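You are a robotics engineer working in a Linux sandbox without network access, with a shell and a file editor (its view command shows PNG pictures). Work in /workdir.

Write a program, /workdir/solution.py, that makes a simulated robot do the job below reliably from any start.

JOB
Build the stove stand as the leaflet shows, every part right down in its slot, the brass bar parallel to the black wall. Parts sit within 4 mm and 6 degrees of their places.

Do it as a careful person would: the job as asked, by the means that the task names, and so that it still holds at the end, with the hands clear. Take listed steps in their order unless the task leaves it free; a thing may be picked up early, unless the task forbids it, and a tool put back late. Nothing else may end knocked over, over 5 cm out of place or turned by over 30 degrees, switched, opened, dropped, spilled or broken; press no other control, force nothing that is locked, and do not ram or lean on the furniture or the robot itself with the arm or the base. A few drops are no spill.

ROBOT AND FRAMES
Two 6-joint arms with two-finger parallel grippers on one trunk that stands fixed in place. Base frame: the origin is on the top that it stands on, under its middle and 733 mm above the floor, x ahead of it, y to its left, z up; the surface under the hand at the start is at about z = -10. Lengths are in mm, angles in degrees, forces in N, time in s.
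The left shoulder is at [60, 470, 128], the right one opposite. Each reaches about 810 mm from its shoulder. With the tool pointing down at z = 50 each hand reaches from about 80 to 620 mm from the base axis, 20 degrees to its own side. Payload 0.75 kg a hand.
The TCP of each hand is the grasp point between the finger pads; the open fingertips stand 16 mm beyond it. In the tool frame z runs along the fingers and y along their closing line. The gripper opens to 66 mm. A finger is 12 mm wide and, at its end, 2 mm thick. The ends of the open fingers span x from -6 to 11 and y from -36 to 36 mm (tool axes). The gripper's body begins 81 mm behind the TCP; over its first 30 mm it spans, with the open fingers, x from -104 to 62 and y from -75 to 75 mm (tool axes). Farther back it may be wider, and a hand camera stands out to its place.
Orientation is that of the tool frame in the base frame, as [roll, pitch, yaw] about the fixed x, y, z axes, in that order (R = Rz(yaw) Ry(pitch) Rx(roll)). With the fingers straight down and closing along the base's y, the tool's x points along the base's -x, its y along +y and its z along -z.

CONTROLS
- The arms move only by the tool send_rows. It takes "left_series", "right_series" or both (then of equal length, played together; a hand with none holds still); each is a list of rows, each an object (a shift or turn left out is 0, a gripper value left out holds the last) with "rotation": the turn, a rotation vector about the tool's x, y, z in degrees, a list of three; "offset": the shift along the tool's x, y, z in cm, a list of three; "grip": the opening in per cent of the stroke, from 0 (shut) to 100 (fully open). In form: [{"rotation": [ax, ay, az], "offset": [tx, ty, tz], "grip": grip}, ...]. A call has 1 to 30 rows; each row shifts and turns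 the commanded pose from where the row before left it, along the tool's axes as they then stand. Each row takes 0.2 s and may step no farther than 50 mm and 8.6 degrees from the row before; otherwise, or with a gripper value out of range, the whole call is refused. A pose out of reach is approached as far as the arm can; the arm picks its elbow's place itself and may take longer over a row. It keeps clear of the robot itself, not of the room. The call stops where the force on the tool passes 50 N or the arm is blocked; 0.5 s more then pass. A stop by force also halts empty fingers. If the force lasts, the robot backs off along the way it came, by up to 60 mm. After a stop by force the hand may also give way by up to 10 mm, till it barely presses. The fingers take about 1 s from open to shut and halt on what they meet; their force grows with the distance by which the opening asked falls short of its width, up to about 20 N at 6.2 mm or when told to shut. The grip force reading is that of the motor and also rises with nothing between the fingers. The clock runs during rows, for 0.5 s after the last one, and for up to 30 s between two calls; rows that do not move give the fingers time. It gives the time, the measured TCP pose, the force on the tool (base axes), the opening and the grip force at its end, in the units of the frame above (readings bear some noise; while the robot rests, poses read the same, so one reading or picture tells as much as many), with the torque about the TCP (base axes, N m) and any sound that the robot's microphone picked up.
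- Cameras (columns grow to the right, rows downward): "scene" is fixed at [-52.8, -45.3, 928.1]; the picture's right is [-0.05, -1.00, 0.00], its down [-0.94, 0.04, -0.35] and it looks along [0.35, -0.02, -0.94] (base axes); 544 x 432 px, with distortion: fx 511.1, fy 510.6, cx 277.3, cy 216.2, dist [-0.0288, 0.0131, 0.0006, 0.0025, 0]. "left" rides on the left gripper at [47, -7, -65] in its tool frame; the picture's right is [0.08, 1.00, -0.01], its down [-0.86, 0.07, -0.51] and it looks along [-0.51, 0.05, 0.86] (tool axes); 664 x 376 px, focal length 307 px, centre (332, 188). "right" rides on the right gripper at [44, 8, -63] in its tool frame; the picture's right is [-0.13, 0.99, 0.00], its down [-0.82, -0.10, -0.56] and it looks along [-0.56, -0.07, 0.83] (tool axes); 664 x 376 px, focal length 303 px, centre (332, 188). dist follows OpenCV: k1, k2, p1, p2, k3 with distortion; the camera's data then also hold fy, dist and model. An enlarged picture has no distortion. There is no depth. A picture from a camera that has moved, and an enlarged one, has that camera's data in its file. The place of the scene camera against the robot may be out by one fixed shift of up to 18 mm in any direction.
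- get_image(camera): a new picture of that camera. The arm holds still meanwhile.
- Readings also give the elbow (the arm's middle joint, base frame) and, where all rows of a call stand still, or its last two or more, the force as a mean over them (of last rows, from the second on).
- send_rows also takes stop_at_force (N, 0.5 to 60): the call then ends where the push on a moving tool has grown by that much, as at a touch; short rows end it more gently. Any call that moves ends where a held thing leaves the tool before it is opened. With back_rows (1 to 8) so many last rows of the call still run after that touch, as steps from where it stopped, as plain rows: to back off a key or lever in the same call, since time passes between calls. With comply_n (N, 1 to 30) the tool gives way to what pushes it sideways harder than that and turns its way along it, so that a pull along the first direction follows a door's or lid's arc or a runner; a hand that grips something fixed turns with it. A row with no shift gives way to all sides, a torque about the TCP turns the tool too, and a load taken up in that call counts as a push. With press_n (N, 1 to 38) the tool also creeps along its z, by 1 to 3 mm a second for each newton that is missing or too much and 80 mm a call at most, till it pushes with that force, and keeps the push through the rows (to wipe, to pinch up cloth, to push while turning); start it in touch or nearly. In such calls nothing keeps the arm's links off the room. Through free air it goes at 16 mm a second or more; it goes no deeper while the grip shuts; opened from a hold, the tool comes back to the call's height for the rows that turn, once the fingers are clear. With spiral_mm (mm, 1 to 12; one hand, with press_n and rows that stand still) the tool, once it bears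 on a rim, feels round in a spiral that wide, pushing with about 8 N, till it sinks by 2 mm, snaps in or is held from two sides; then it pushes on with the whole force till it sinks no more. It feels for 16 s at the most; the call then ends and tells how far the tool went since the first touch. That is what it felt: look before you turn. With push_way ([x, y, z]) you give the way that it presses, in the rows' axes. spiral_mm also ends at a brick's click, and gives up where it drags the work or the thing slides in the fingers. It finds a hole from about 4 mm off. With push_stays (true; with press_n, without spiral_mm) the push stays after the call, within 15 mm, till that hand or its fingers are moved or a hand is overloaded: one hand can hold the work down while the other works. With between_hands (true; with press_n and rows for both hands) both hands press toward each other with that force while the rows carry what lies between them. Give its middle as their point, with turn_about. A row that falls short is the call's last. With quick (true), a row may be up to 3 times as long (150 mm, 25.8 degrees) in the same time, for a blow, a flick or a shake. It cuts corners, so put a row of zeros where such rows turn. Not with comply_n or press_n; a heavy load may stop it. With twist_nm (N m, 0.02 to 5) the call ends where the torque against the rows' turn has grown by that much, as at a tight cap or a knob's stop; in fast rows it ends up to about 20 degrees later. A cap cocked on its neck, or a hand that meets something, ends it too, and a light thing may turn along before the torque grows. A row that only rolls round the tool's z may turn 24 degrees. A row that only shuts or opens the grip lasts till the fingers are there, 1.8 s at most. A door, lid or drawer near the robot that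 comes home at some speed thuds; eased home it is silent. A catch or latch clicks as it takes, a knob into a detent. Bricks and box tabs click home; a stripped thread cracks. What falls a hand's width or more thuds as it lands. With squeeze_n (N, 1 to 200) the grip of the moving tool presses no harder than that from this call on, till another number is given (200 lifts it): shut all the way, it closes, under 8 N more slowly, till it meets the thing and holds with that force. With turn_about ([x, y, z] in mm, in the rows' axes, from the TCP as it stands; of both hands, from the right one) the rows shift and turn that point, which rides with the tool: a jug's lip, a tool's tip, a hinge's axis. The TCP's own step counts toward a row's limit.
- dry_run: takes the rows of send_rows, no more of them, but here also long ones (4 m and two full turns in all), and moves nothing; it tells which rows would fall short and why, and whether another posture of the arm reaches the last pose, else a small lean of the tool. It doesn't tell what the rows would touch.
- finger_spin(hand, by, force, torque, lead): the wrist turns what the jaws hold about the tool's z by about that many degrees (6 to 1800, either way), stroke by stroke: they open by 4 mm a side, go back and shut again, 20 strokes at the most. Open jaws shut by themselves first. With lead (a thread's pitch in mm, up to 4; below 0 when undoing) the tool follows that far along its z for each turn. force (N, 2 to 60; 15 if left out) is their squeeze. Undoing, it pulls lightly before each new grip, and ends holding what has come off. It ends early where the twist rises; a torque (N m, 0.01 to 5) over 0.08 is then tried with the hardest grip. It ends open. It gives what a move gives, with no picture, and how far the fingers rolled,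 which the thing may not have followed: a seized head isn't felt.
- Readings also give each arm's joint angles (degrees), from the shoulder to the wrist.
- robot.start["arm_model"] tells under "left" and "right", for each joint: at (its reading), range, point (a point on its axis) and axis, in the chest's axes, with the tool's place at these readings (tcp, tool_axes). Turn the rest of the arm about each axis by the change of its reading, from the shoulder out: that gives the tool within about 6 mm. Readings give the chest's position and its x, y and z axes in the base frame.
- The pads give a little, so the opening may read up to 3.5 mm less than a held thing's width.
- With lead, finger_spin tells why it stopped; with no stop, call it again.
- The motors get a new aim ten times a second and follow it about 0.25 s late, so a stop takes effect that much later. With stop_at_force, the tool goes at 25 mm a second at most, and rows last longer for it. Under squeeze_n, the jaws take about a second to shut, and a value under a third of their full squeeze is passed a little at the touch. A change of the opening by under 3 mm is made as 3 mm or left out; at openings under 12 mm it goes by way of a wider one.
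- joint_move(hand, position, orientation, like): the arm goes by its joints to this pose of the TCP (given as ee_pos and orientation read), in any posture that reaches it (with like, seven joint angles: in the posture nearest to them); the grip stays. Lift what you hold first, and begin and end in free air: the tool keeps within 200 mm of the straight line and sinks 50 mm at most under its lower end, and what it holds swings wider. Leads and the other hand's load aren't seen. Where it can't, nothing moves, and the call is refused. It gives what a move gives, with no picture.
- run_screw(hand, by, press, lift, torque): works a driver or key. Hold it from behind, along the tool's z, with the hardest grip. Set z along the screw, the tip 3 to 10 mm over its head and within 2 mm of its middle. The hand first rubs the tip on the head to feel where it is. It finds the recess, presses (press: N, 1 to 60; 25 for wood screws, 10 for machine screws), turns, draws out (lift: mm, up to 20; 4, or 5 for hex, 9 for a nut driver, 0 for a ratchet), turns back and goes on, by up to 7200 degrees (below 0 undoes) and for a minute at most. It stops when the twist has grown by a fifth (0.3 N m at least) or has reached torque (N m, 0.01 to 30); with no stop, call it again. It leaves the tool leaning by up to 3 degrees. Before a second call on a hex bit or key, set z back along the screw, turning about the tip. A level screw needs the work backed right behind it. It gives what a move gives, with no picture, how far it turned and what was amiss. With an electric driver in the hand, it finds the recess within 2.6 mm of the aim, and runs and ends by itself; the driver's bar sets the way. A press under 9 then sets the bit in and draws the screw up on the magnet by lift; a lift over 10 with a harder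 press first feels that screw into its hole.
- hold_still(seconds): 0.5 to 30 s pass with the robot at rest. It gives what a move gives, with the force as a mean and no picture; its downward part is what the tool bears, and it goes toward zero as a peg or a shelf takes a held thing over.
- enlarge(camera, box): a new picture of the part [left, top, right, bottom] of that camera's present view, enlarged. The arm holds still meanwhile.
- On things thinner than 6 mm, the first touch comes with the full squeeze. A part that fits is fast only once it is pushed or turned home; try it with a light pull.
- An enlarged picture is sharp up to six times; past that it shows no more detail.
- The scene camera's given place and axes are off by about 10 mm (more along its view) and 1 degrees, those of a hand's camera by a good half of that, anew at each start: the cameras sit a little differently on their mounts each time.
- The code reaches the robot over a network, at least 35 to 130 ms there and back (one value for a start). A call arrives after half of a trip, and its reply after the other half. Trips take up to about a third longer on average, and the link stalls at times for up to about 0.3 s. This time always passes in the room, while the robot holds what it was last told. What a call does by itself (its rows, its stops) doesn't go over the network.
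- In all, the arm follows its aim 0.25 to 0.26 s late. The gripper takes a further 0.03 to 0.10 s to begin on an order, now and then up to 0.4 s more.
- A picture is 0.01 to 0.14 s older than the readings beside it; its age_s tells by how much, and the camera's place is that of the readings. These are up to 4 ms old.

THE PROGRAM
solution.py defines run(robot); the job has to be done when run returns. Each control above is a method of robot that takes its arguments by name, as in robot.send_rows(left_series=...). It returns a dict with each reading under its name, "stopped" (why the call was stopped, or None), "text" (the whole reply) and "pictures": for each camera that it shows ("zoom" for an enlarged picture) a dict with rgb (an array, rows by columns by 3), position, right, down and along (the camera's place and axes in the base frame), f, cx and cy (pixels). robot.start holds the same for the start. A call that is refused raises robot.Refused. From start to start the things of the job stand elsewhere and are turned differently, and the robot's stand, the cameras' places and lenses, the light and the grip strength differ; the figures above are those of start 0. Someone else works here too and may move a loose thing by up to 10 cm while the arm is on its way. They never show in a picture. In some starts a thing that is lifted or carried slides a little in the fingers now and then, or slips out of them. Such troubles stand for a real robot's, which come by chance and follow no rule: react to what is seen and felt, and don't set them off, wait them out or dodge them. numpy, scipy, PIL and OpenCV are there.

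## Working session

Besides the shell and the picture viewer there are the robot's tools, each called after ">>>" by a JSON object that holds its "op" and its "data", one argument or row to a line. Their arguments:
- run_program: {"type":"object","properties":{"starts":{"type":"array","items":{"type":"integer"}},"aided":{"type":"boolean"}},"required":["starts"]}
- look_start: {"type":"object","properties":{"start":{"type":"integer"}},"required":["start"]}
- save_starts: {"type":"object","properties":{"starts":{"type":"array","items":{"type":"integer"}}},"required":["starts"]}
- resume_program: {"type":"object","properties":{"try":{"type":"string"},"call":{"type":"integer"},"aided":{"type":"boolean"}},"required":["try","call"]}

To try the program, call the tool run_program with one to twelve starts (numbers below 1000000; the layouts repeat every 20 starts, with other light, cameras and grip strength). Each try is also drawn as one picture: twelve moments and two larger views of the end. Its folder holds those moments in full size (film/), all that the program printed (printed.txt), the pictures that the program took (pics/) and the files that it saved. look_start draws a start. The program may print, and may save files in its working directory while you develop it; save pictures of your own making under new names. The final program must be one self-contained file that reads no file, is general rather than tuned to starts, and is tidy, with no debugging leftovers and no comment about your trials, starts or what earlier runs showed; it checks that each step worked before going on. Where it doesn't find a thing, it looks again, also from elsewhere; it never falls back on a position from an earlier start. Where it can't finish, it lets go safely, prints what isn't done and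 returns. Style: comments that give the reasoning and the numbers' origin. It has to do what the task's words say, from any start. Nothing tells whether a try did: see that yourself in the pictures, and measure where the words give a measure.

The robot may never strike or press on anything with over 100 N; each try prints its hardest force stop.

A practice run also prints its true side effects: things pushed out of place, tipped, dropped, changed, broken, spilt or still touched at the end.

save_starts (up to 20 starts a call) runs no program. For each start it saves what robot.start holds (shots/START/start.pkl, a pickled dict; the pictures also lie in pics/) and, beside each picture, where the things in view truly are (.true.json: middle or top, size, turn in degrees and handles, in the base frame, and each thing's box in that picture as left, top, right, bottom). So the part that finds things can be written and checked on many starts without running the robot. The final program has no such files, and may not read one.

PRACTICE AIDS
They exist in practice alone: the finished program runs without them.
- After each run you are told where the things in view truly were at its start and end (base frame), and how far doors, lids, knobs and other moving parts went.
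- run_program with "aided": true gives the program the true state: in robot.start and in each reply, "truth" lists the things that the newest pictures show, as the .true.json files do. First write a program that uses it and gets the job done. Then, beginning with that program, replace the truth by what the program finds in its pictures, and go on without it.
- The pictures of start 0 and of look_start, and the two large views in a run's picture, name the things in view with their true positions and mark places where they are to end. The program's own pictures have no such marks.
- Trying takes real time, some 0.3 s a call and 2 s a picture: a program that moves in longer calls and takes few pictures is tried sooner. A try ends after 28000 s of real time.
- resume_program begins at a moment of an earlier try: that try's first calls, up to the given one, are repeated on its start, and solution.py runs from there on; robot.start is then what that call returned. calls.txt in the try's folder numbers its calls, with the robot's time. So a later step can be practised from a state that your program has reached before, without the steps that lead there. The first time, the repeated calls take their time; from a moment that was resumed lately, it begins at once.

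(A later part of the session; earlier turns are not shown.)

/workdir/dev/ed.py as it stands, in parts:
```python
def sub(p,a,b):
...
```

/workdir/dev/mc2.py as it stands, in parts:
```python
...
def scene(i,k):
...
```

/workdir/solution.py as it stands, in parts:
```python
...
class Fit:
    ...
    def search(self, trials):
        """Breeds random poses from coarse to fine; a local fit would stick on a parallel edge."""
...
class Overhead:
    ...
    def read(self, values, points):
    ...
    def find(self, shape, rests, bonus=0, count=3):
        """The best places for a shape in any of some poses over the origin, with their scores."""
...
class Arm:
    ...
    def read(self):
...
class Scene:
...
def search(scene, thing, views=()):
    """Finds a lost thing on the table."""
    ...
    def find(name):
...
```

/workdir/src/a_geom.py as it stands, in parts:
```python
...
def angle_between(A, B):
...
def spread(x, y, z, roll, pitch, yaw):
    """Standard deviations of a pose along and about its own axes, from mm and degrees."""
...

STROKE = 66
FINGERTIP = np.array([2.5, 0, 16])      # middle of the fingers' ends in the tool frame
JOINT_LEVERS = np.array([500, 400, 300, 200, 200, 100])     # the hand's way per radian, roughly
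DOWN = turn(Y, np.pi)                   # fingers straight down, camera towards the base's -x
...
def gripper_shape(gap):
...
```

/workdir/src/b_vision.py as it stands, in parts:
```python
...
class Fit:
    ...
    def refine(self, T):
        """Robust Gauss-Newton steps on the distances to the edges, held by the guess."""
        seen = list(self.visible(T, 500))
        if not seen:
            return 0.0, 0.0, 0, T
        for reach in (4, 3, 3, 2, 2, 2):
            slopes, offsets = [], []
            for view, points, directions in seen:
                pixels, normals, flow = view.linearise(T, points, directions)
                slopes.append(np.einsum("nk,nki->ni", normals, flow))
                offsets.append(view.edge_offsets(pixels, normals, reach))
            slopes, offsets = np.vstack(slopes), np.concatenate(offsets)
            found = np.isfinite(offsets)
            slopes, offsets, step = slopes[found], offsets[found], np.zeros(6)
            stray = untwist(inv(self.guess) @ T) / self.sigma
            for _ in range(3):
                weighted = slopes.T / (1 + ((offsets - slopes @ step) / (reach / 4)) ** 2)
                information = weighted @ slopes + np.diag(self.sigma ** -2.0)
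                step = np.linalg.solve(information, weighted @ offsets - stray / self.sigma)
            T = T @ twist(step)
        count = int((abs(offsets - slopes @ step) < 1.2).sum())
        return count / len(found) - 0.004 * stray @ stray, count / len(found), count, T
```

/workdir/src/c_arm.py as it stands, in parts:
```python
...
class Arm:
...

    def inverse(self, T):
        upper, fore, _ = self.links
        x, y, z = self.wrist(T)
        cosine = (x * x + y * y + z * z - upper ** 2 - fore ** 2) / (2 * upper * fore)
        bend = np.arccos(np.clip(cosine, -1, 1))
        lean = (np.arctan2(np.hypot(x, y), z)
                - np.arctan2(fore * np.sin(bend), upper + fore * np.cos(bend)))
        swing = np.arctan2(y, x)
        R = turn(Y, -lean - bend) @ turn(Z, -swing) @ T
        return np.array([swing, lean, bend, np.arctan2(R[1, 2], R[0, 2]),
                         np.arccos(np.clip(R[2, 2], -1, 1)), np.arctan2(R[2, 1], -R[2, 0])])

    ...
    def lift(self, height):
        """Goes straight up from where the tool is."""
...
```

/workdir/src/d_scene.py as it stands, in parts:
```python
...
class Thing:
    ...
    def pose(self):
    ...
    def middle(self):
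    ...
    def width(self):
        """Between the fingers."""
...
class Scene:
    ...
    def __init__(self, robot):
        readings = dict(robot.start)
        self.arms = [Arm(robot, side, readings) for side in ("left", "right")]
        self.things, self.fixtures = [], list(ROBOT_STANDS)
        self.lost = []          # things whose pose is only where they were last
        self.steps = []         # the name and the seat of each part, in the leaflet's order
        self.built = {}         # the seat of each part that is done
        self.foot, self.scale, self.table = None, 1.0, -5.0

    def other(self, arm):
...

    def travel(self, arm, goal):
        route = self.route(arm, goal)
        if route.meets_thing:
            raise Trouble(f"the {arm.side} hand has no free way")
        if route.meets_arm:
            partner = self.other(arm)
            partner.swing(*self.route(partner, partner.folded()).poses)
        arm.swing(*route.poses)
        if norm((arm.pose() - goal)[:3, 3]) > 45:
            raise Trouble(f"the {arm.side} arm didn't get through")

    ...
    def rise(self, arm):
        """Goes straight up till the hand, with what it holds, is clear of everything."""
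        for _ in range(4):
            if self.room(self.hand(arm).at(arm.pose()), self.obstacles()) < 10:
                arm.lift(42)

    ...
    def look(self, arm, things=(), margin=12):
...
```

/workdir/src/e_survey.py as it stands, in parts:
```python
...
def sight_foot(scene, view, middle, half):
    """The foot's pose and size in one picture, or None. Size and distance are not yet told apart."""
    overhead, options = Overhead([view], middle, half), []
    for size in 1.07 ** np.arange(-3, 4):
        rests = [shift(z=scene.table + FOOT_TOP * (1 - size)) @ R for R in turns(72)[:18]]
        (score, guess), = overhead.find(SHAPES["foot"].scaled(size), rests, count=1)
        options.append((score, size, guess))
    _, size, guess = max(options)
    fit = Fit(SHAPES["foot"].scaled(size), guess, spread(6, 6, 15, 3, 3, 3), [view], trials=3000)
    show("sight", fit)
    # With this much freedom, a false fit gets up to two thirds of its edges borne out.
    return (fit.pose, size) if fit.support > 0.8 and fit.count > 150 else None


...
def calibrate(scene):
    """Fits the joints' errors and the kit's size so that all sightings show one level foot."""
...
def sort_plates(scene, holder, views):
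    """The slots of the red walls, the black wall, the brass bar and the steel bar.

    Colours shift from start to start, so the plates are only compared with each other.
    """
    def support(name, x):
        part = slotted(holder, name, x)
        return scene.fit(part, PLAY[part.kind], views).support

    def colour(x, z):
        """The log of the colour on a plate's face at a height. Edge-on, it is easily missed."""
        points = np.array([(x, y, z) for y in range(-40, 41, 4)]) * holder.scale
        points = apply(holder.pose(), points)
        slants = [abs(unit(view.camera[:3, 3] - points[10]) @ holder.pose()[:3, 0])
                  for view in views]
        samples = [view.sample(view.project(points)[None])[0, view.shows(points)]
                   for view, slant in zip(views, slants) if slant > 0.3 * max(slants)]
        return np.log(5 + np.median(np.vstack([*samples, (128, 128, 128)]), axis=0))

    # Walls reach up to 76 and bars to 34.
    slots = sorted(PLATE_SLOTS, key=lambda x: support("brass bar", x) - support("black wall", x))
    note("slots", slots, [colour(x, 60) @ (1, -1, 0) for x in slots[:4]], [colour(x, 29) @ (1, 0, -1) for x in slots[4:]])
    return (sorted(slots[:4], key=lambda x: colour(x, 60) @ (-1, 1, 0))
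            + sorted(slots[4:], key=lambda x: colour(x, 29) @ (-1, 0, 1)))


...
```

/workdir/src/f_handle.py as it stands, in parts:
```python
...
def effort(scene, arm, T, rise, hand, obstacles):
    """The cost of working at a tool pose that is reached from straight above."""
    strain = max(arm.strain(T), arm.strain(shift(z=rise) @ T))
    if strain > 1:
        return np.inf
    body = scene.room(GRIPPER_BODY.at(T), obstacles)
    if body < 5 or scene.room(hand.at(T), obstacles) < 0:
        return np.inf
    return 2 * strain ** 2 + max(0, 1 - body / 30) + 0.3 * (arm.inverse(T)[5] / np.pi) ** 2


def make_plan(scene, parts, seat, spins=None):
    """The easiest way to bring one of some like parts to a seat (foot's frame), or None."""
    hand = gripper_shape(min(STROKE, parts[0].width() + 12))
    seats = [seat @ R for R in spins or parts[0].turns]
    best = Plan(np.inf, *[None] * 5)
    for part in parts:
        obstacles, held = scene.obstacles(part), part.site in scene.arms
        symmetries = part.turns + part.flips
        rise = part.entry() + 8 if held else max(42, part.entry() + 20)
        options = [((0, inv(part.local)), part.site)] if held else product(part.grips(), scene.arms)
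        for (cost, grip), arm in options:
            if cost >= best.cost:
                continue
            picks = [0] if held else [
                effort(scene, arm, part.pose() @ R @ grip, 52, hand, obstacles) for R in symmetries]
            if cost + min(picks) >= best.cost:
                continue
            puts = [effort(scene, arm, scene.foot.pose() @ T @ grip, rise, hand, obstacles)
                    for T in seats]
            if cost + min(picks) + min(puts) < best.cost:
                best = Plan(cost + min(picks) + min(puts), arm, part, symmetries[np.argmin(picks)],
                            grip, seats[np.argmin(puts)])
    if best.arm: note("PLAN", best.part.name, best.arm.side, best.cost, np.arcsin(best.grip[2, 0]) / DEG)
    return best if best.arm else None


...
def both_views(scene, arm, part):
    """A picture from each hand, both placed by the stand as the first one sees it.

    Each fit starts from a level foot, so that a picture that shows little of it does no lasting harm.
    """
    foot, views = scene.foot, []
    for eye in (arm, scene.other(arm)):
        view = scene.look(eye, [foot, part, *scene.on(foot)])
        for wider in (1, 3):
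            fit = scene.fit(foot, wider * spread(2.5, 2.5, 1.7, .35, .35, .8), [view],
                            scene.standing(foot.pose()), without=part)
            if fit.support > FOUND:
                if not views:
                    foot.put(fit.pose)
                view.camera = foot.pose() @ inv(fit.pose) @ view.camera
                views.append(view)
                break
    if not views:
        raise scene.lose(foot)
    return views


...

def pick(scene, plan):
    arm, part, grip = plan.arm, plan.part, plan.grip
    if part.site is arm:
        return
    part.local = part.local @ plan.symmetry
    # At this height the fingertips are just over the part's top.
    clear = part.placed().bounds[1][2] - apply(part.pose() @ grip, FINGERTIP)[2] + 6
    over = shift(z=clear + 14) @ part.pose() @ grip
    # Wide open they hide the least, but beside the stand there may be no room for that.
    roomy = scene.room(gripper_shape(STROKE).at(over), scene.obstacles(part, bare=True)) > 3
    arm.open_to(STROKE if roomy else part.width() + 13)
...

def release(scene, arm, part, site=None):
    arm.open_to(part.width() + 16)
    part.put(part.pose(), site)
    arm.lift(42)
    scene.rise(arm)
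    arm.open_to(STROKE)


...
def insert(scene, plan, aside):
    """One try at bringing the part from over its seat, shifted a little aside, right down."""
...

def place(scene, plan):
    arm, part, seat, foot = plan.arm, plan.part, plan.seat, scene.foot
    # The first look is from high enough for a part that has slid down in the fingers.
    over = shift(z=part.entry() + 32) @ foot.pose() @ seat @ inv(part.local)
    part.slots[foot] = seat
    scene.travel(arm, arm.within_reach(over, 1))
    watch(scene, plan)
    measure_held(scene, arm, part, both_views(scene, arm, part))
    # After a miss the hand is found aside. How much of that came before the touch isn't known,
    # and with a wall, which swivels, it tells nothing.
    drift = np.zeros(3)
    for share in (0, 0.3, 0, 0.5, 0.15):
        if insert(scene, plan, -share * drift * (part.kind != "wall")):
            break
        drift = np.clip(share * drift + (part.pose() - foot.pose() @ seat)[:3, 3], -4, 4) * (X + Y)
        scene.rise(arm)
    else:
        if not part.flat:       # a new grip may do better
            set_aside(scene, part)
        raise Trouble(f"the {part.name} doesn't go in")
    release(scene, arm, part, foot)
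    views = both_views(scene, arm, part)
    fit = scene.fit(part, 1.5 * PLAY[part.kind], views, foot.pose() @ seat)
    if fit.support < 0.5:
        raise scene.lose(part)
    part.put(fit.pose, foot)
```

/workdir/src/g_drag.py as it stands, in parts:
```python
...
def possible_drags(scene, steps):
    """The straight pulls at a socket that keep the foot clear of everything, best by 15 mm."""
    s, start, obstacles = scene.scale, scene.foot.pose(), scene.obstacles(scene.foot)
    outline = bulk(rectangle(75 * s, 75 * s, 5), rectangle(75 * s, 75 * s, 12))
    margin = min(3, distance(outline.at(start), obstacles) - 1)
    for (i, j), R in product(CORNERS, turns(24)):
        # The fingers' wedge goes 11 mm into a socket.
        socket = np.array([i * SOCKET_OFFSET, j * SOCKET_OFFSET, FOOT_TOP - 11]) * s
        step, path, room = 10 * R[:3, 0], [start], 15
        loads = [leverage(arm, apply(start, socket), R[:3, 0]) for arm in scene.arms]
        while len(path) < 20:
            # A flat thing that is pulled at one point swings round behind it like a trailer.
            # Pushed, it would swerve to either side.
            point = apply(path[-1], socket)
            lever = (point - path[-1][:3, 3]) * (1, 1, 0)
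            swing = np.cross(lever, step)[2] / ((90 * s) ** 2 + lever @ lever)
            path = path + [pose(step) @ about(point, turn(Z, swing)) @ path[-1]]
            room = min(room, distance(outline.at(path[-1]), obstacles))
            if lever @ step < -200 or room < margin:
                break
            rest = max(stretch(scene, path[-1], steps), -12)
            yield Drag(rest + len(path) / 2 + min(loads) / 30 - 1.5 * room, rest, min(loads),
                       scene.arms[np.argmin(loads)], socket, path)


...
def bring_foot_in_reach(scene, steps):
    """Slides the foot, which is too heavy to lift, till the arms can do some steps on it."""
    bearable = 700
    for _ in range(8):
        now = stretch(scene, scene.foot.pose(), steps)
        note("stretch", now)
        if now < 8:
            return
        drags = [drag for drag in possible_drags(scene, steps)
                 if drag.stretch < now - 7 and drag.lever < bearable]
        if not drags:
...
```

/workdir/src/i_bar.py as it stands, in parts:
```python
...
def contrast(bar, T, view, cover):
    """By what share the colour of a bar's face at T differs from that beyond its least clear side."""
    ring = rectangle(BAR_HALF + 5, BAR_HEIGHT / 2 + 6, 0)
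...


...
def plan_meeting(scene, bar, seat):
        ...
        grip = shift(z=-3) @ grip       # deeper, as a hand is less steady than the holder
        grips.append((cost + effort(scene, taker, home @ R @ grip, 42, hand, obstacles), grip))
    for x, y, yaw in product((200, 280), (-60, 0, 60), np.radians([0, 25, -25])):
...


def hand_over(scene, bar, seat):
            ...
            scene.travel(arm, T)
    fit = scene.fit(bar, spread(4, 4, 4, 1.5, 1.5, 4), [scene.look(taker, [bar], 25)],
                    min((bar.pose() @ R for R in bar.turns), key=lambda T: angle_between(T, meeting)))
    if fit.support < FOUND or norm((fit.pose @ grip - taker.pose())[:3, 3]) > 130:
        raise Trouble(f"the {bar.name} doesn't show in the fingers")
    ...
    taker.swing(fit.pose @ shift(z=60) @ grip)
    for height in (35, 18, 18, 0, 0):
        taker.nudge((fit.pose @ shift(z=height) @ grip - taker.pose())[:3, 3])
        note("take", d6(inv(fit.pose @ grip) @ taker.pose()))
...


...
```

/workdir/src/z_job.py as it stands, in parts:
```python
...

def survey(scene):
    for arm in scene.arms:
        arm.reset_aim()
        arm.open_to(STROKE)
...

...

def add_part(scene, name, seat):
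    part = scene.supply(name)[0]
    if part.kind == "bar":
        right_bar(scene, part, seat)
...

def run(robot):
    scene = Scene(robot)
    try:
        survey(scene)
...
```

View /tmp/m1.png

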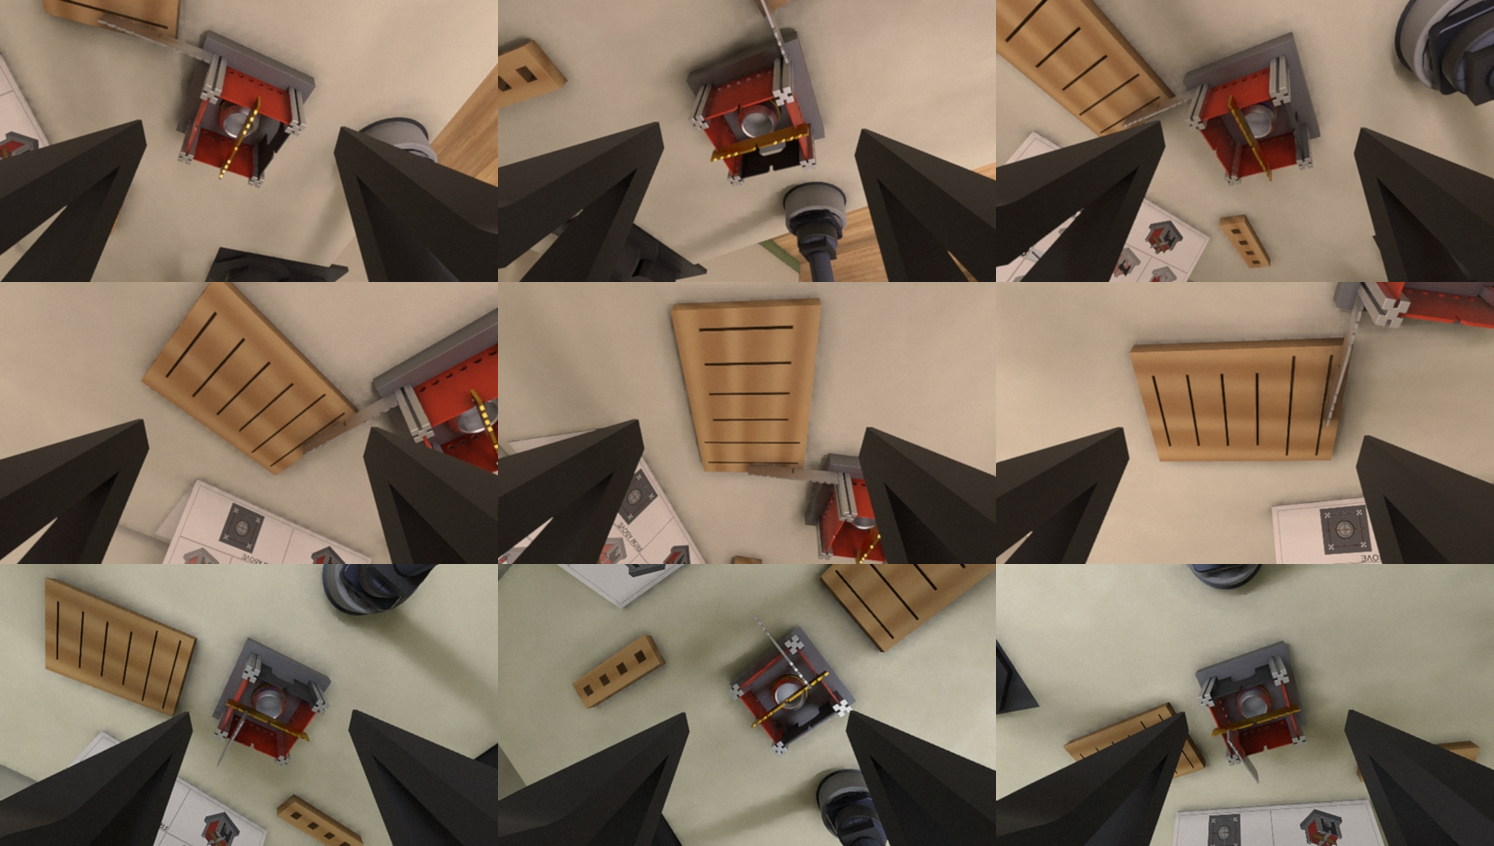

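```bash
cd /workdir && cat > final.sh <<'E'
#!/bin/sh
cd /workdir && cat src/*.py | grep -vE '^\s*(if best\.arm: )?(note|show|checkpoint)\(' > solution.py && python3 -m py_compile solution.py && wc -l solution.py
E
chmod +x final.sh; ./final.sh; cat > dev/lint.py <<'E'
import ast,re,builtins,collections
s=open('/workdir/solution.py').read();t=ast.parse(s)
for i,l in enumerate(s.split('\n'),1):
    if len(l)>100: print('long',i,len(l),l.strip()[:70])
    if l!=l.rstrip(): print('trail',i)
loads=collections.Counter(n.id for n in ast.walk(t) if isinstance(n,ast.Name) and isinstance(n.ctx,ast.Load))
attrs=collections.Counter(n.attr for n in ast.walk(t) if isinstance(n,ast.Attribute) and isinstance(n.ctx,ast.Load))
defined=set(dir(builtins))
for n in ast.walk(t):
    if isinstance(n,(ast.FunctionDef,ast.ClassDef)):
        defined.add(n.name)
        if not loads[n.name] and not attrs[n.name] and not n.name.startswith('__'): print('unused def',n.name)
    if isinstance(n,ast.alias):
        defined.add(n.asname or n.name)
        if not loads[n.asname or n.name]: print('unused import',n.name)
    if isinstance(n,ast.arg): defined.add(n.arg)
    if isinstance(n,ast.ExceptHandler) and n.name: defined.add(n.name)
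    if isinstance(n,ast.Name) and isinstance(n.ctx,ast.Store):
        defined.add(n.id)
        if not loads[n.id] and n.id!='_': print('unused name',n.id,n.lineno)
    if isinstance(n,ast.Attribute) and isinstance(n.ctx,ast.Store) and not attrs[n.attr]: print('unused attr',n.attr)
    if isinstance(n,ast.FunctionDef):
        L={m.id for m in ast.walk(n) if isinstance(m,ast.Name) and isinstance(m.ctx,ast.Load)}
        S={m.id for m in ast.walk(n) if isinstance(m,ast.Name) and isinstance(m.ctx,ast.Store)}|{a.arg for a in n.args.args}
        if S-L-{'_','self'}: print('unused local',n.name,S-L-{'_','self'})
        if not ast.get_docstring(n) and n.end_lineno-n.lineno>7 and not n.name.startswith('__'): print('nodoc',n.name,n.end_lineno-n.lineno)
print('undefined',set(loads)-defined)
for i,l in enumerate(s.split('\n'),1):
    if ('#' in l or '"""' in l) and re.search(r'\b(starts?|runs?|tri(al|als|ed|es)|earlier|test\w*|debug\w*)\b',l[l.find('#') if '#' in l else 0:]): print('word',i,l.strip())
E
python3 dev/lint.py
```

```text
2216 solution.py
long 1147 101 """The foot's pose and size in one picture, or None. Size and distance
long 1480 102 Each fit starts from a level foot, so that a picture that shows little
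long 1918 102 """By what share the colour of a bar's face at T differs from that bey
long 2071 102 min((bar.pose() @ R for R in bar.turns), key=lambda T: angle_between(T
nodoc pick 32
nodoc place 25
nodoc survey 20
nodoc add_part 17
unused def run
nodoc run 15
nodoc inverse 10
nodoc travel 9
nodoc misfit 9
undefined set()
word 184 # as a whole and is found at run time. Each thing's origin is the middle of its underside.
word 618 # behind, as the readings show. The run-up to a pose is longer than that lag in each joint.
word 2182 """Looks the whole stand over, as a later step may have disturbed an earlier part."""
```

```bash
cd /workdir && cat > /tmp/e7.py <<'E'
import sys; sys.path.insert(0,'dev')
from ed import *
sub('src/e_survey.py','''"""The foot's pose and size in one picture, or None. Size and distance are not yet told apart."""''','''"""The foot's pose and size in one picture, or None. Size and distance aren't yet told apart."""''')
sub('src/e_survey.py','Colours shift from start to start, so the plates are only compared with each other.','Colours shift with the light and the camera, so the plates are only compared with each other.')
sub('src/f_handle.py','Each fit starts from a level foot, so that a picture that shows little of it does no lasting harm.','Each fit sets out from a level foot, so a picture that shows little of it does no lasting harm.')
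sub('src/i_bar.py','''"""By what share the colour of a bar's face at T differs from that beyond its least clear side."""''','''"""By what share the colour of a bar's face at T differs from that beyond its faintest side."""''')
sub('src/i_bar.py','''    fit = scene.fit(bar, spread(4, 4, 4, 1.5, 1.5, 4), [scene.look(taker, [bar], 25)],
                    min((bar.pose() @ R for R in bar.turns), key=lambda T: angle_between(T, meeting)))
''','''    guess = min((bar.pose() @ R for R in bar.turns), key=lambda T: angle_between(T, meeting))
    fit = scene.fit(bar, spread(4, 4, 4, 1.5, 1.5, 4), [scene.look(taker, [bar], 25)], guess)
''')
sub('src/i_bar.py','''    for height in (35, 18, 18, 0, 0):
''','''    for height in (35, 18, 18, 0, 0):       # a repeated step makes up for the soft joints
''')
sub('src/f_handle.py','''def pick(scene, plan):
''','''def pick(scene, plan):
    """Measures a part from just over it, grips it and lifts it clear."""
''')
sub('src/f_handle.py','''def place(scene, plan):
''','''def place(scene, plan):
    """Carries the held part to its seat, puts it in, and measures where it has come to rest."""
''')
sub('src/f_handle.py','''def release(scene, arm, part, site=None):
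''','''def release(scene, arm, part, site=None):
    """Opens only a little till the fingers are clear, so as not to brush the parts around."""
''')
sub('src/f_handle.py','''    hand = gripper_shape(min(STROKE, parts[0].width() + 12))
''','''    hand = gripper_shape(min(STROKE, parts[0].width() + 12))      # 6 mm to spare on either side
''')
sub('src/f_handle.py','''    """The cost of working at a tool pose that is reached from straight above."""
''','''    """The cost of working at a tool pose that is reached from straight above.

    It grows near the joints' limits, where the arm is least exact, and near other things.
    """
''')
sub('src/d_scene.py','''        self.foot, self.scale, self.table = None, 1.0, -5.0
''','''        self.foot = None
        self.scale, self.table = 1.0, -5.0      # first guesses; calibrate() measures both
''')
sub('src/d_scene.py','''    def travel(self, arm, goal):
''','''    def travel(self, arm, goal):
        """Goes roughly to a pose. The other arm makes way first if it has to."""
''')
sub('src/c_arm.py','''    def inverse(self, T):
''','''    def inverse(self, T):
        """The joint angles for a pose of the tool, with the elbow up."""
''')
sub('src/z_job.py','''def survey(scene):
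''','''def survey(scene):
    """Calibrates the arms on the foot, then finds the holders, the leaflet and every part."""
''')
sub('src/z_job.py','''def add_part(scene, name, seat):
''','''def add_part(scene, name, seat):
    """One step of the leaflet, from wherever the part is now. It is done once seen in its seat."""
''')
sub('src/z_job.py','''def run(robot):
''','''def run(robot):
    """Builds the stand, and ends with both hands empty and clear of it."""
''')
sub('src/b_vision.py','''        count = int((abs(offsets - slopes @ step) < 1.2).sum())
''','''        # An edge counts within about a pixel. Five sigmas off the guess cost a tenth of them all.
        count = int((abs(offsets - slopes @ step) < 1.2).sum())
''')
sub('src/g_drag.py','''    bearable = 700
''','''    bearable = 700      # the longest lever to try: any at first, shorter ones after a stall
''')
sub('src/g_drag.py','''            # Pushed, it would swerve to either side.
''','''            # Pushed, it would swerve to either side. It rubs about 90 mm from its middle.
''')
sub('src/a_geom.py','''STROKE = 66
''','''STROKE = 66
LIFT = 42                               # takes the fingers off a part that they hold 30 deep
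''')
import re,glob
for p in glob.glob('src/*.py'):
    s=open(p).read(); s=s.replace('lift(42)','lift(LIFT)').replace('max(42, part','max(LIFT, part').replace('grip, 42, hand','grip, LIFT, hand'); open(p,'w').write(s)
E
python3 /tmp/e7.py; ./final.sh; python3 dev/lint.py; ./mk.sh dev/h0.py
cat > dev/verdict.py <<'E'
import sys,re,glob
for d in sorted(glob.glob(f'/workdir/runs/{sys.argv[1]}_*')): print(d, [x.split('/')[-1] for x in glob.glob(d+'/*') if 'ck' not in x]); break
E
python3 dev/verdict.py 038
```

```text
2230 solution.py
unused def run
nodoc misfit 9
undefined set()
word 184 # as a whole and is found at run time. Each thing's origin is the middle of its underside.
word 620 # behind, as the readings show. The run-up to a pose is longer than that lag in each joint.
word 2195 """Looks the whole stand over, as a later step may have disturbed an earlier part."""
2332 solution.py
/workdir/runs/038_start140 ['log.txt', 'film', 'calls.txt', 'solution.py', 'ov', 'start.pkl', 'printed.txt', 'pics', 'film.png']
```

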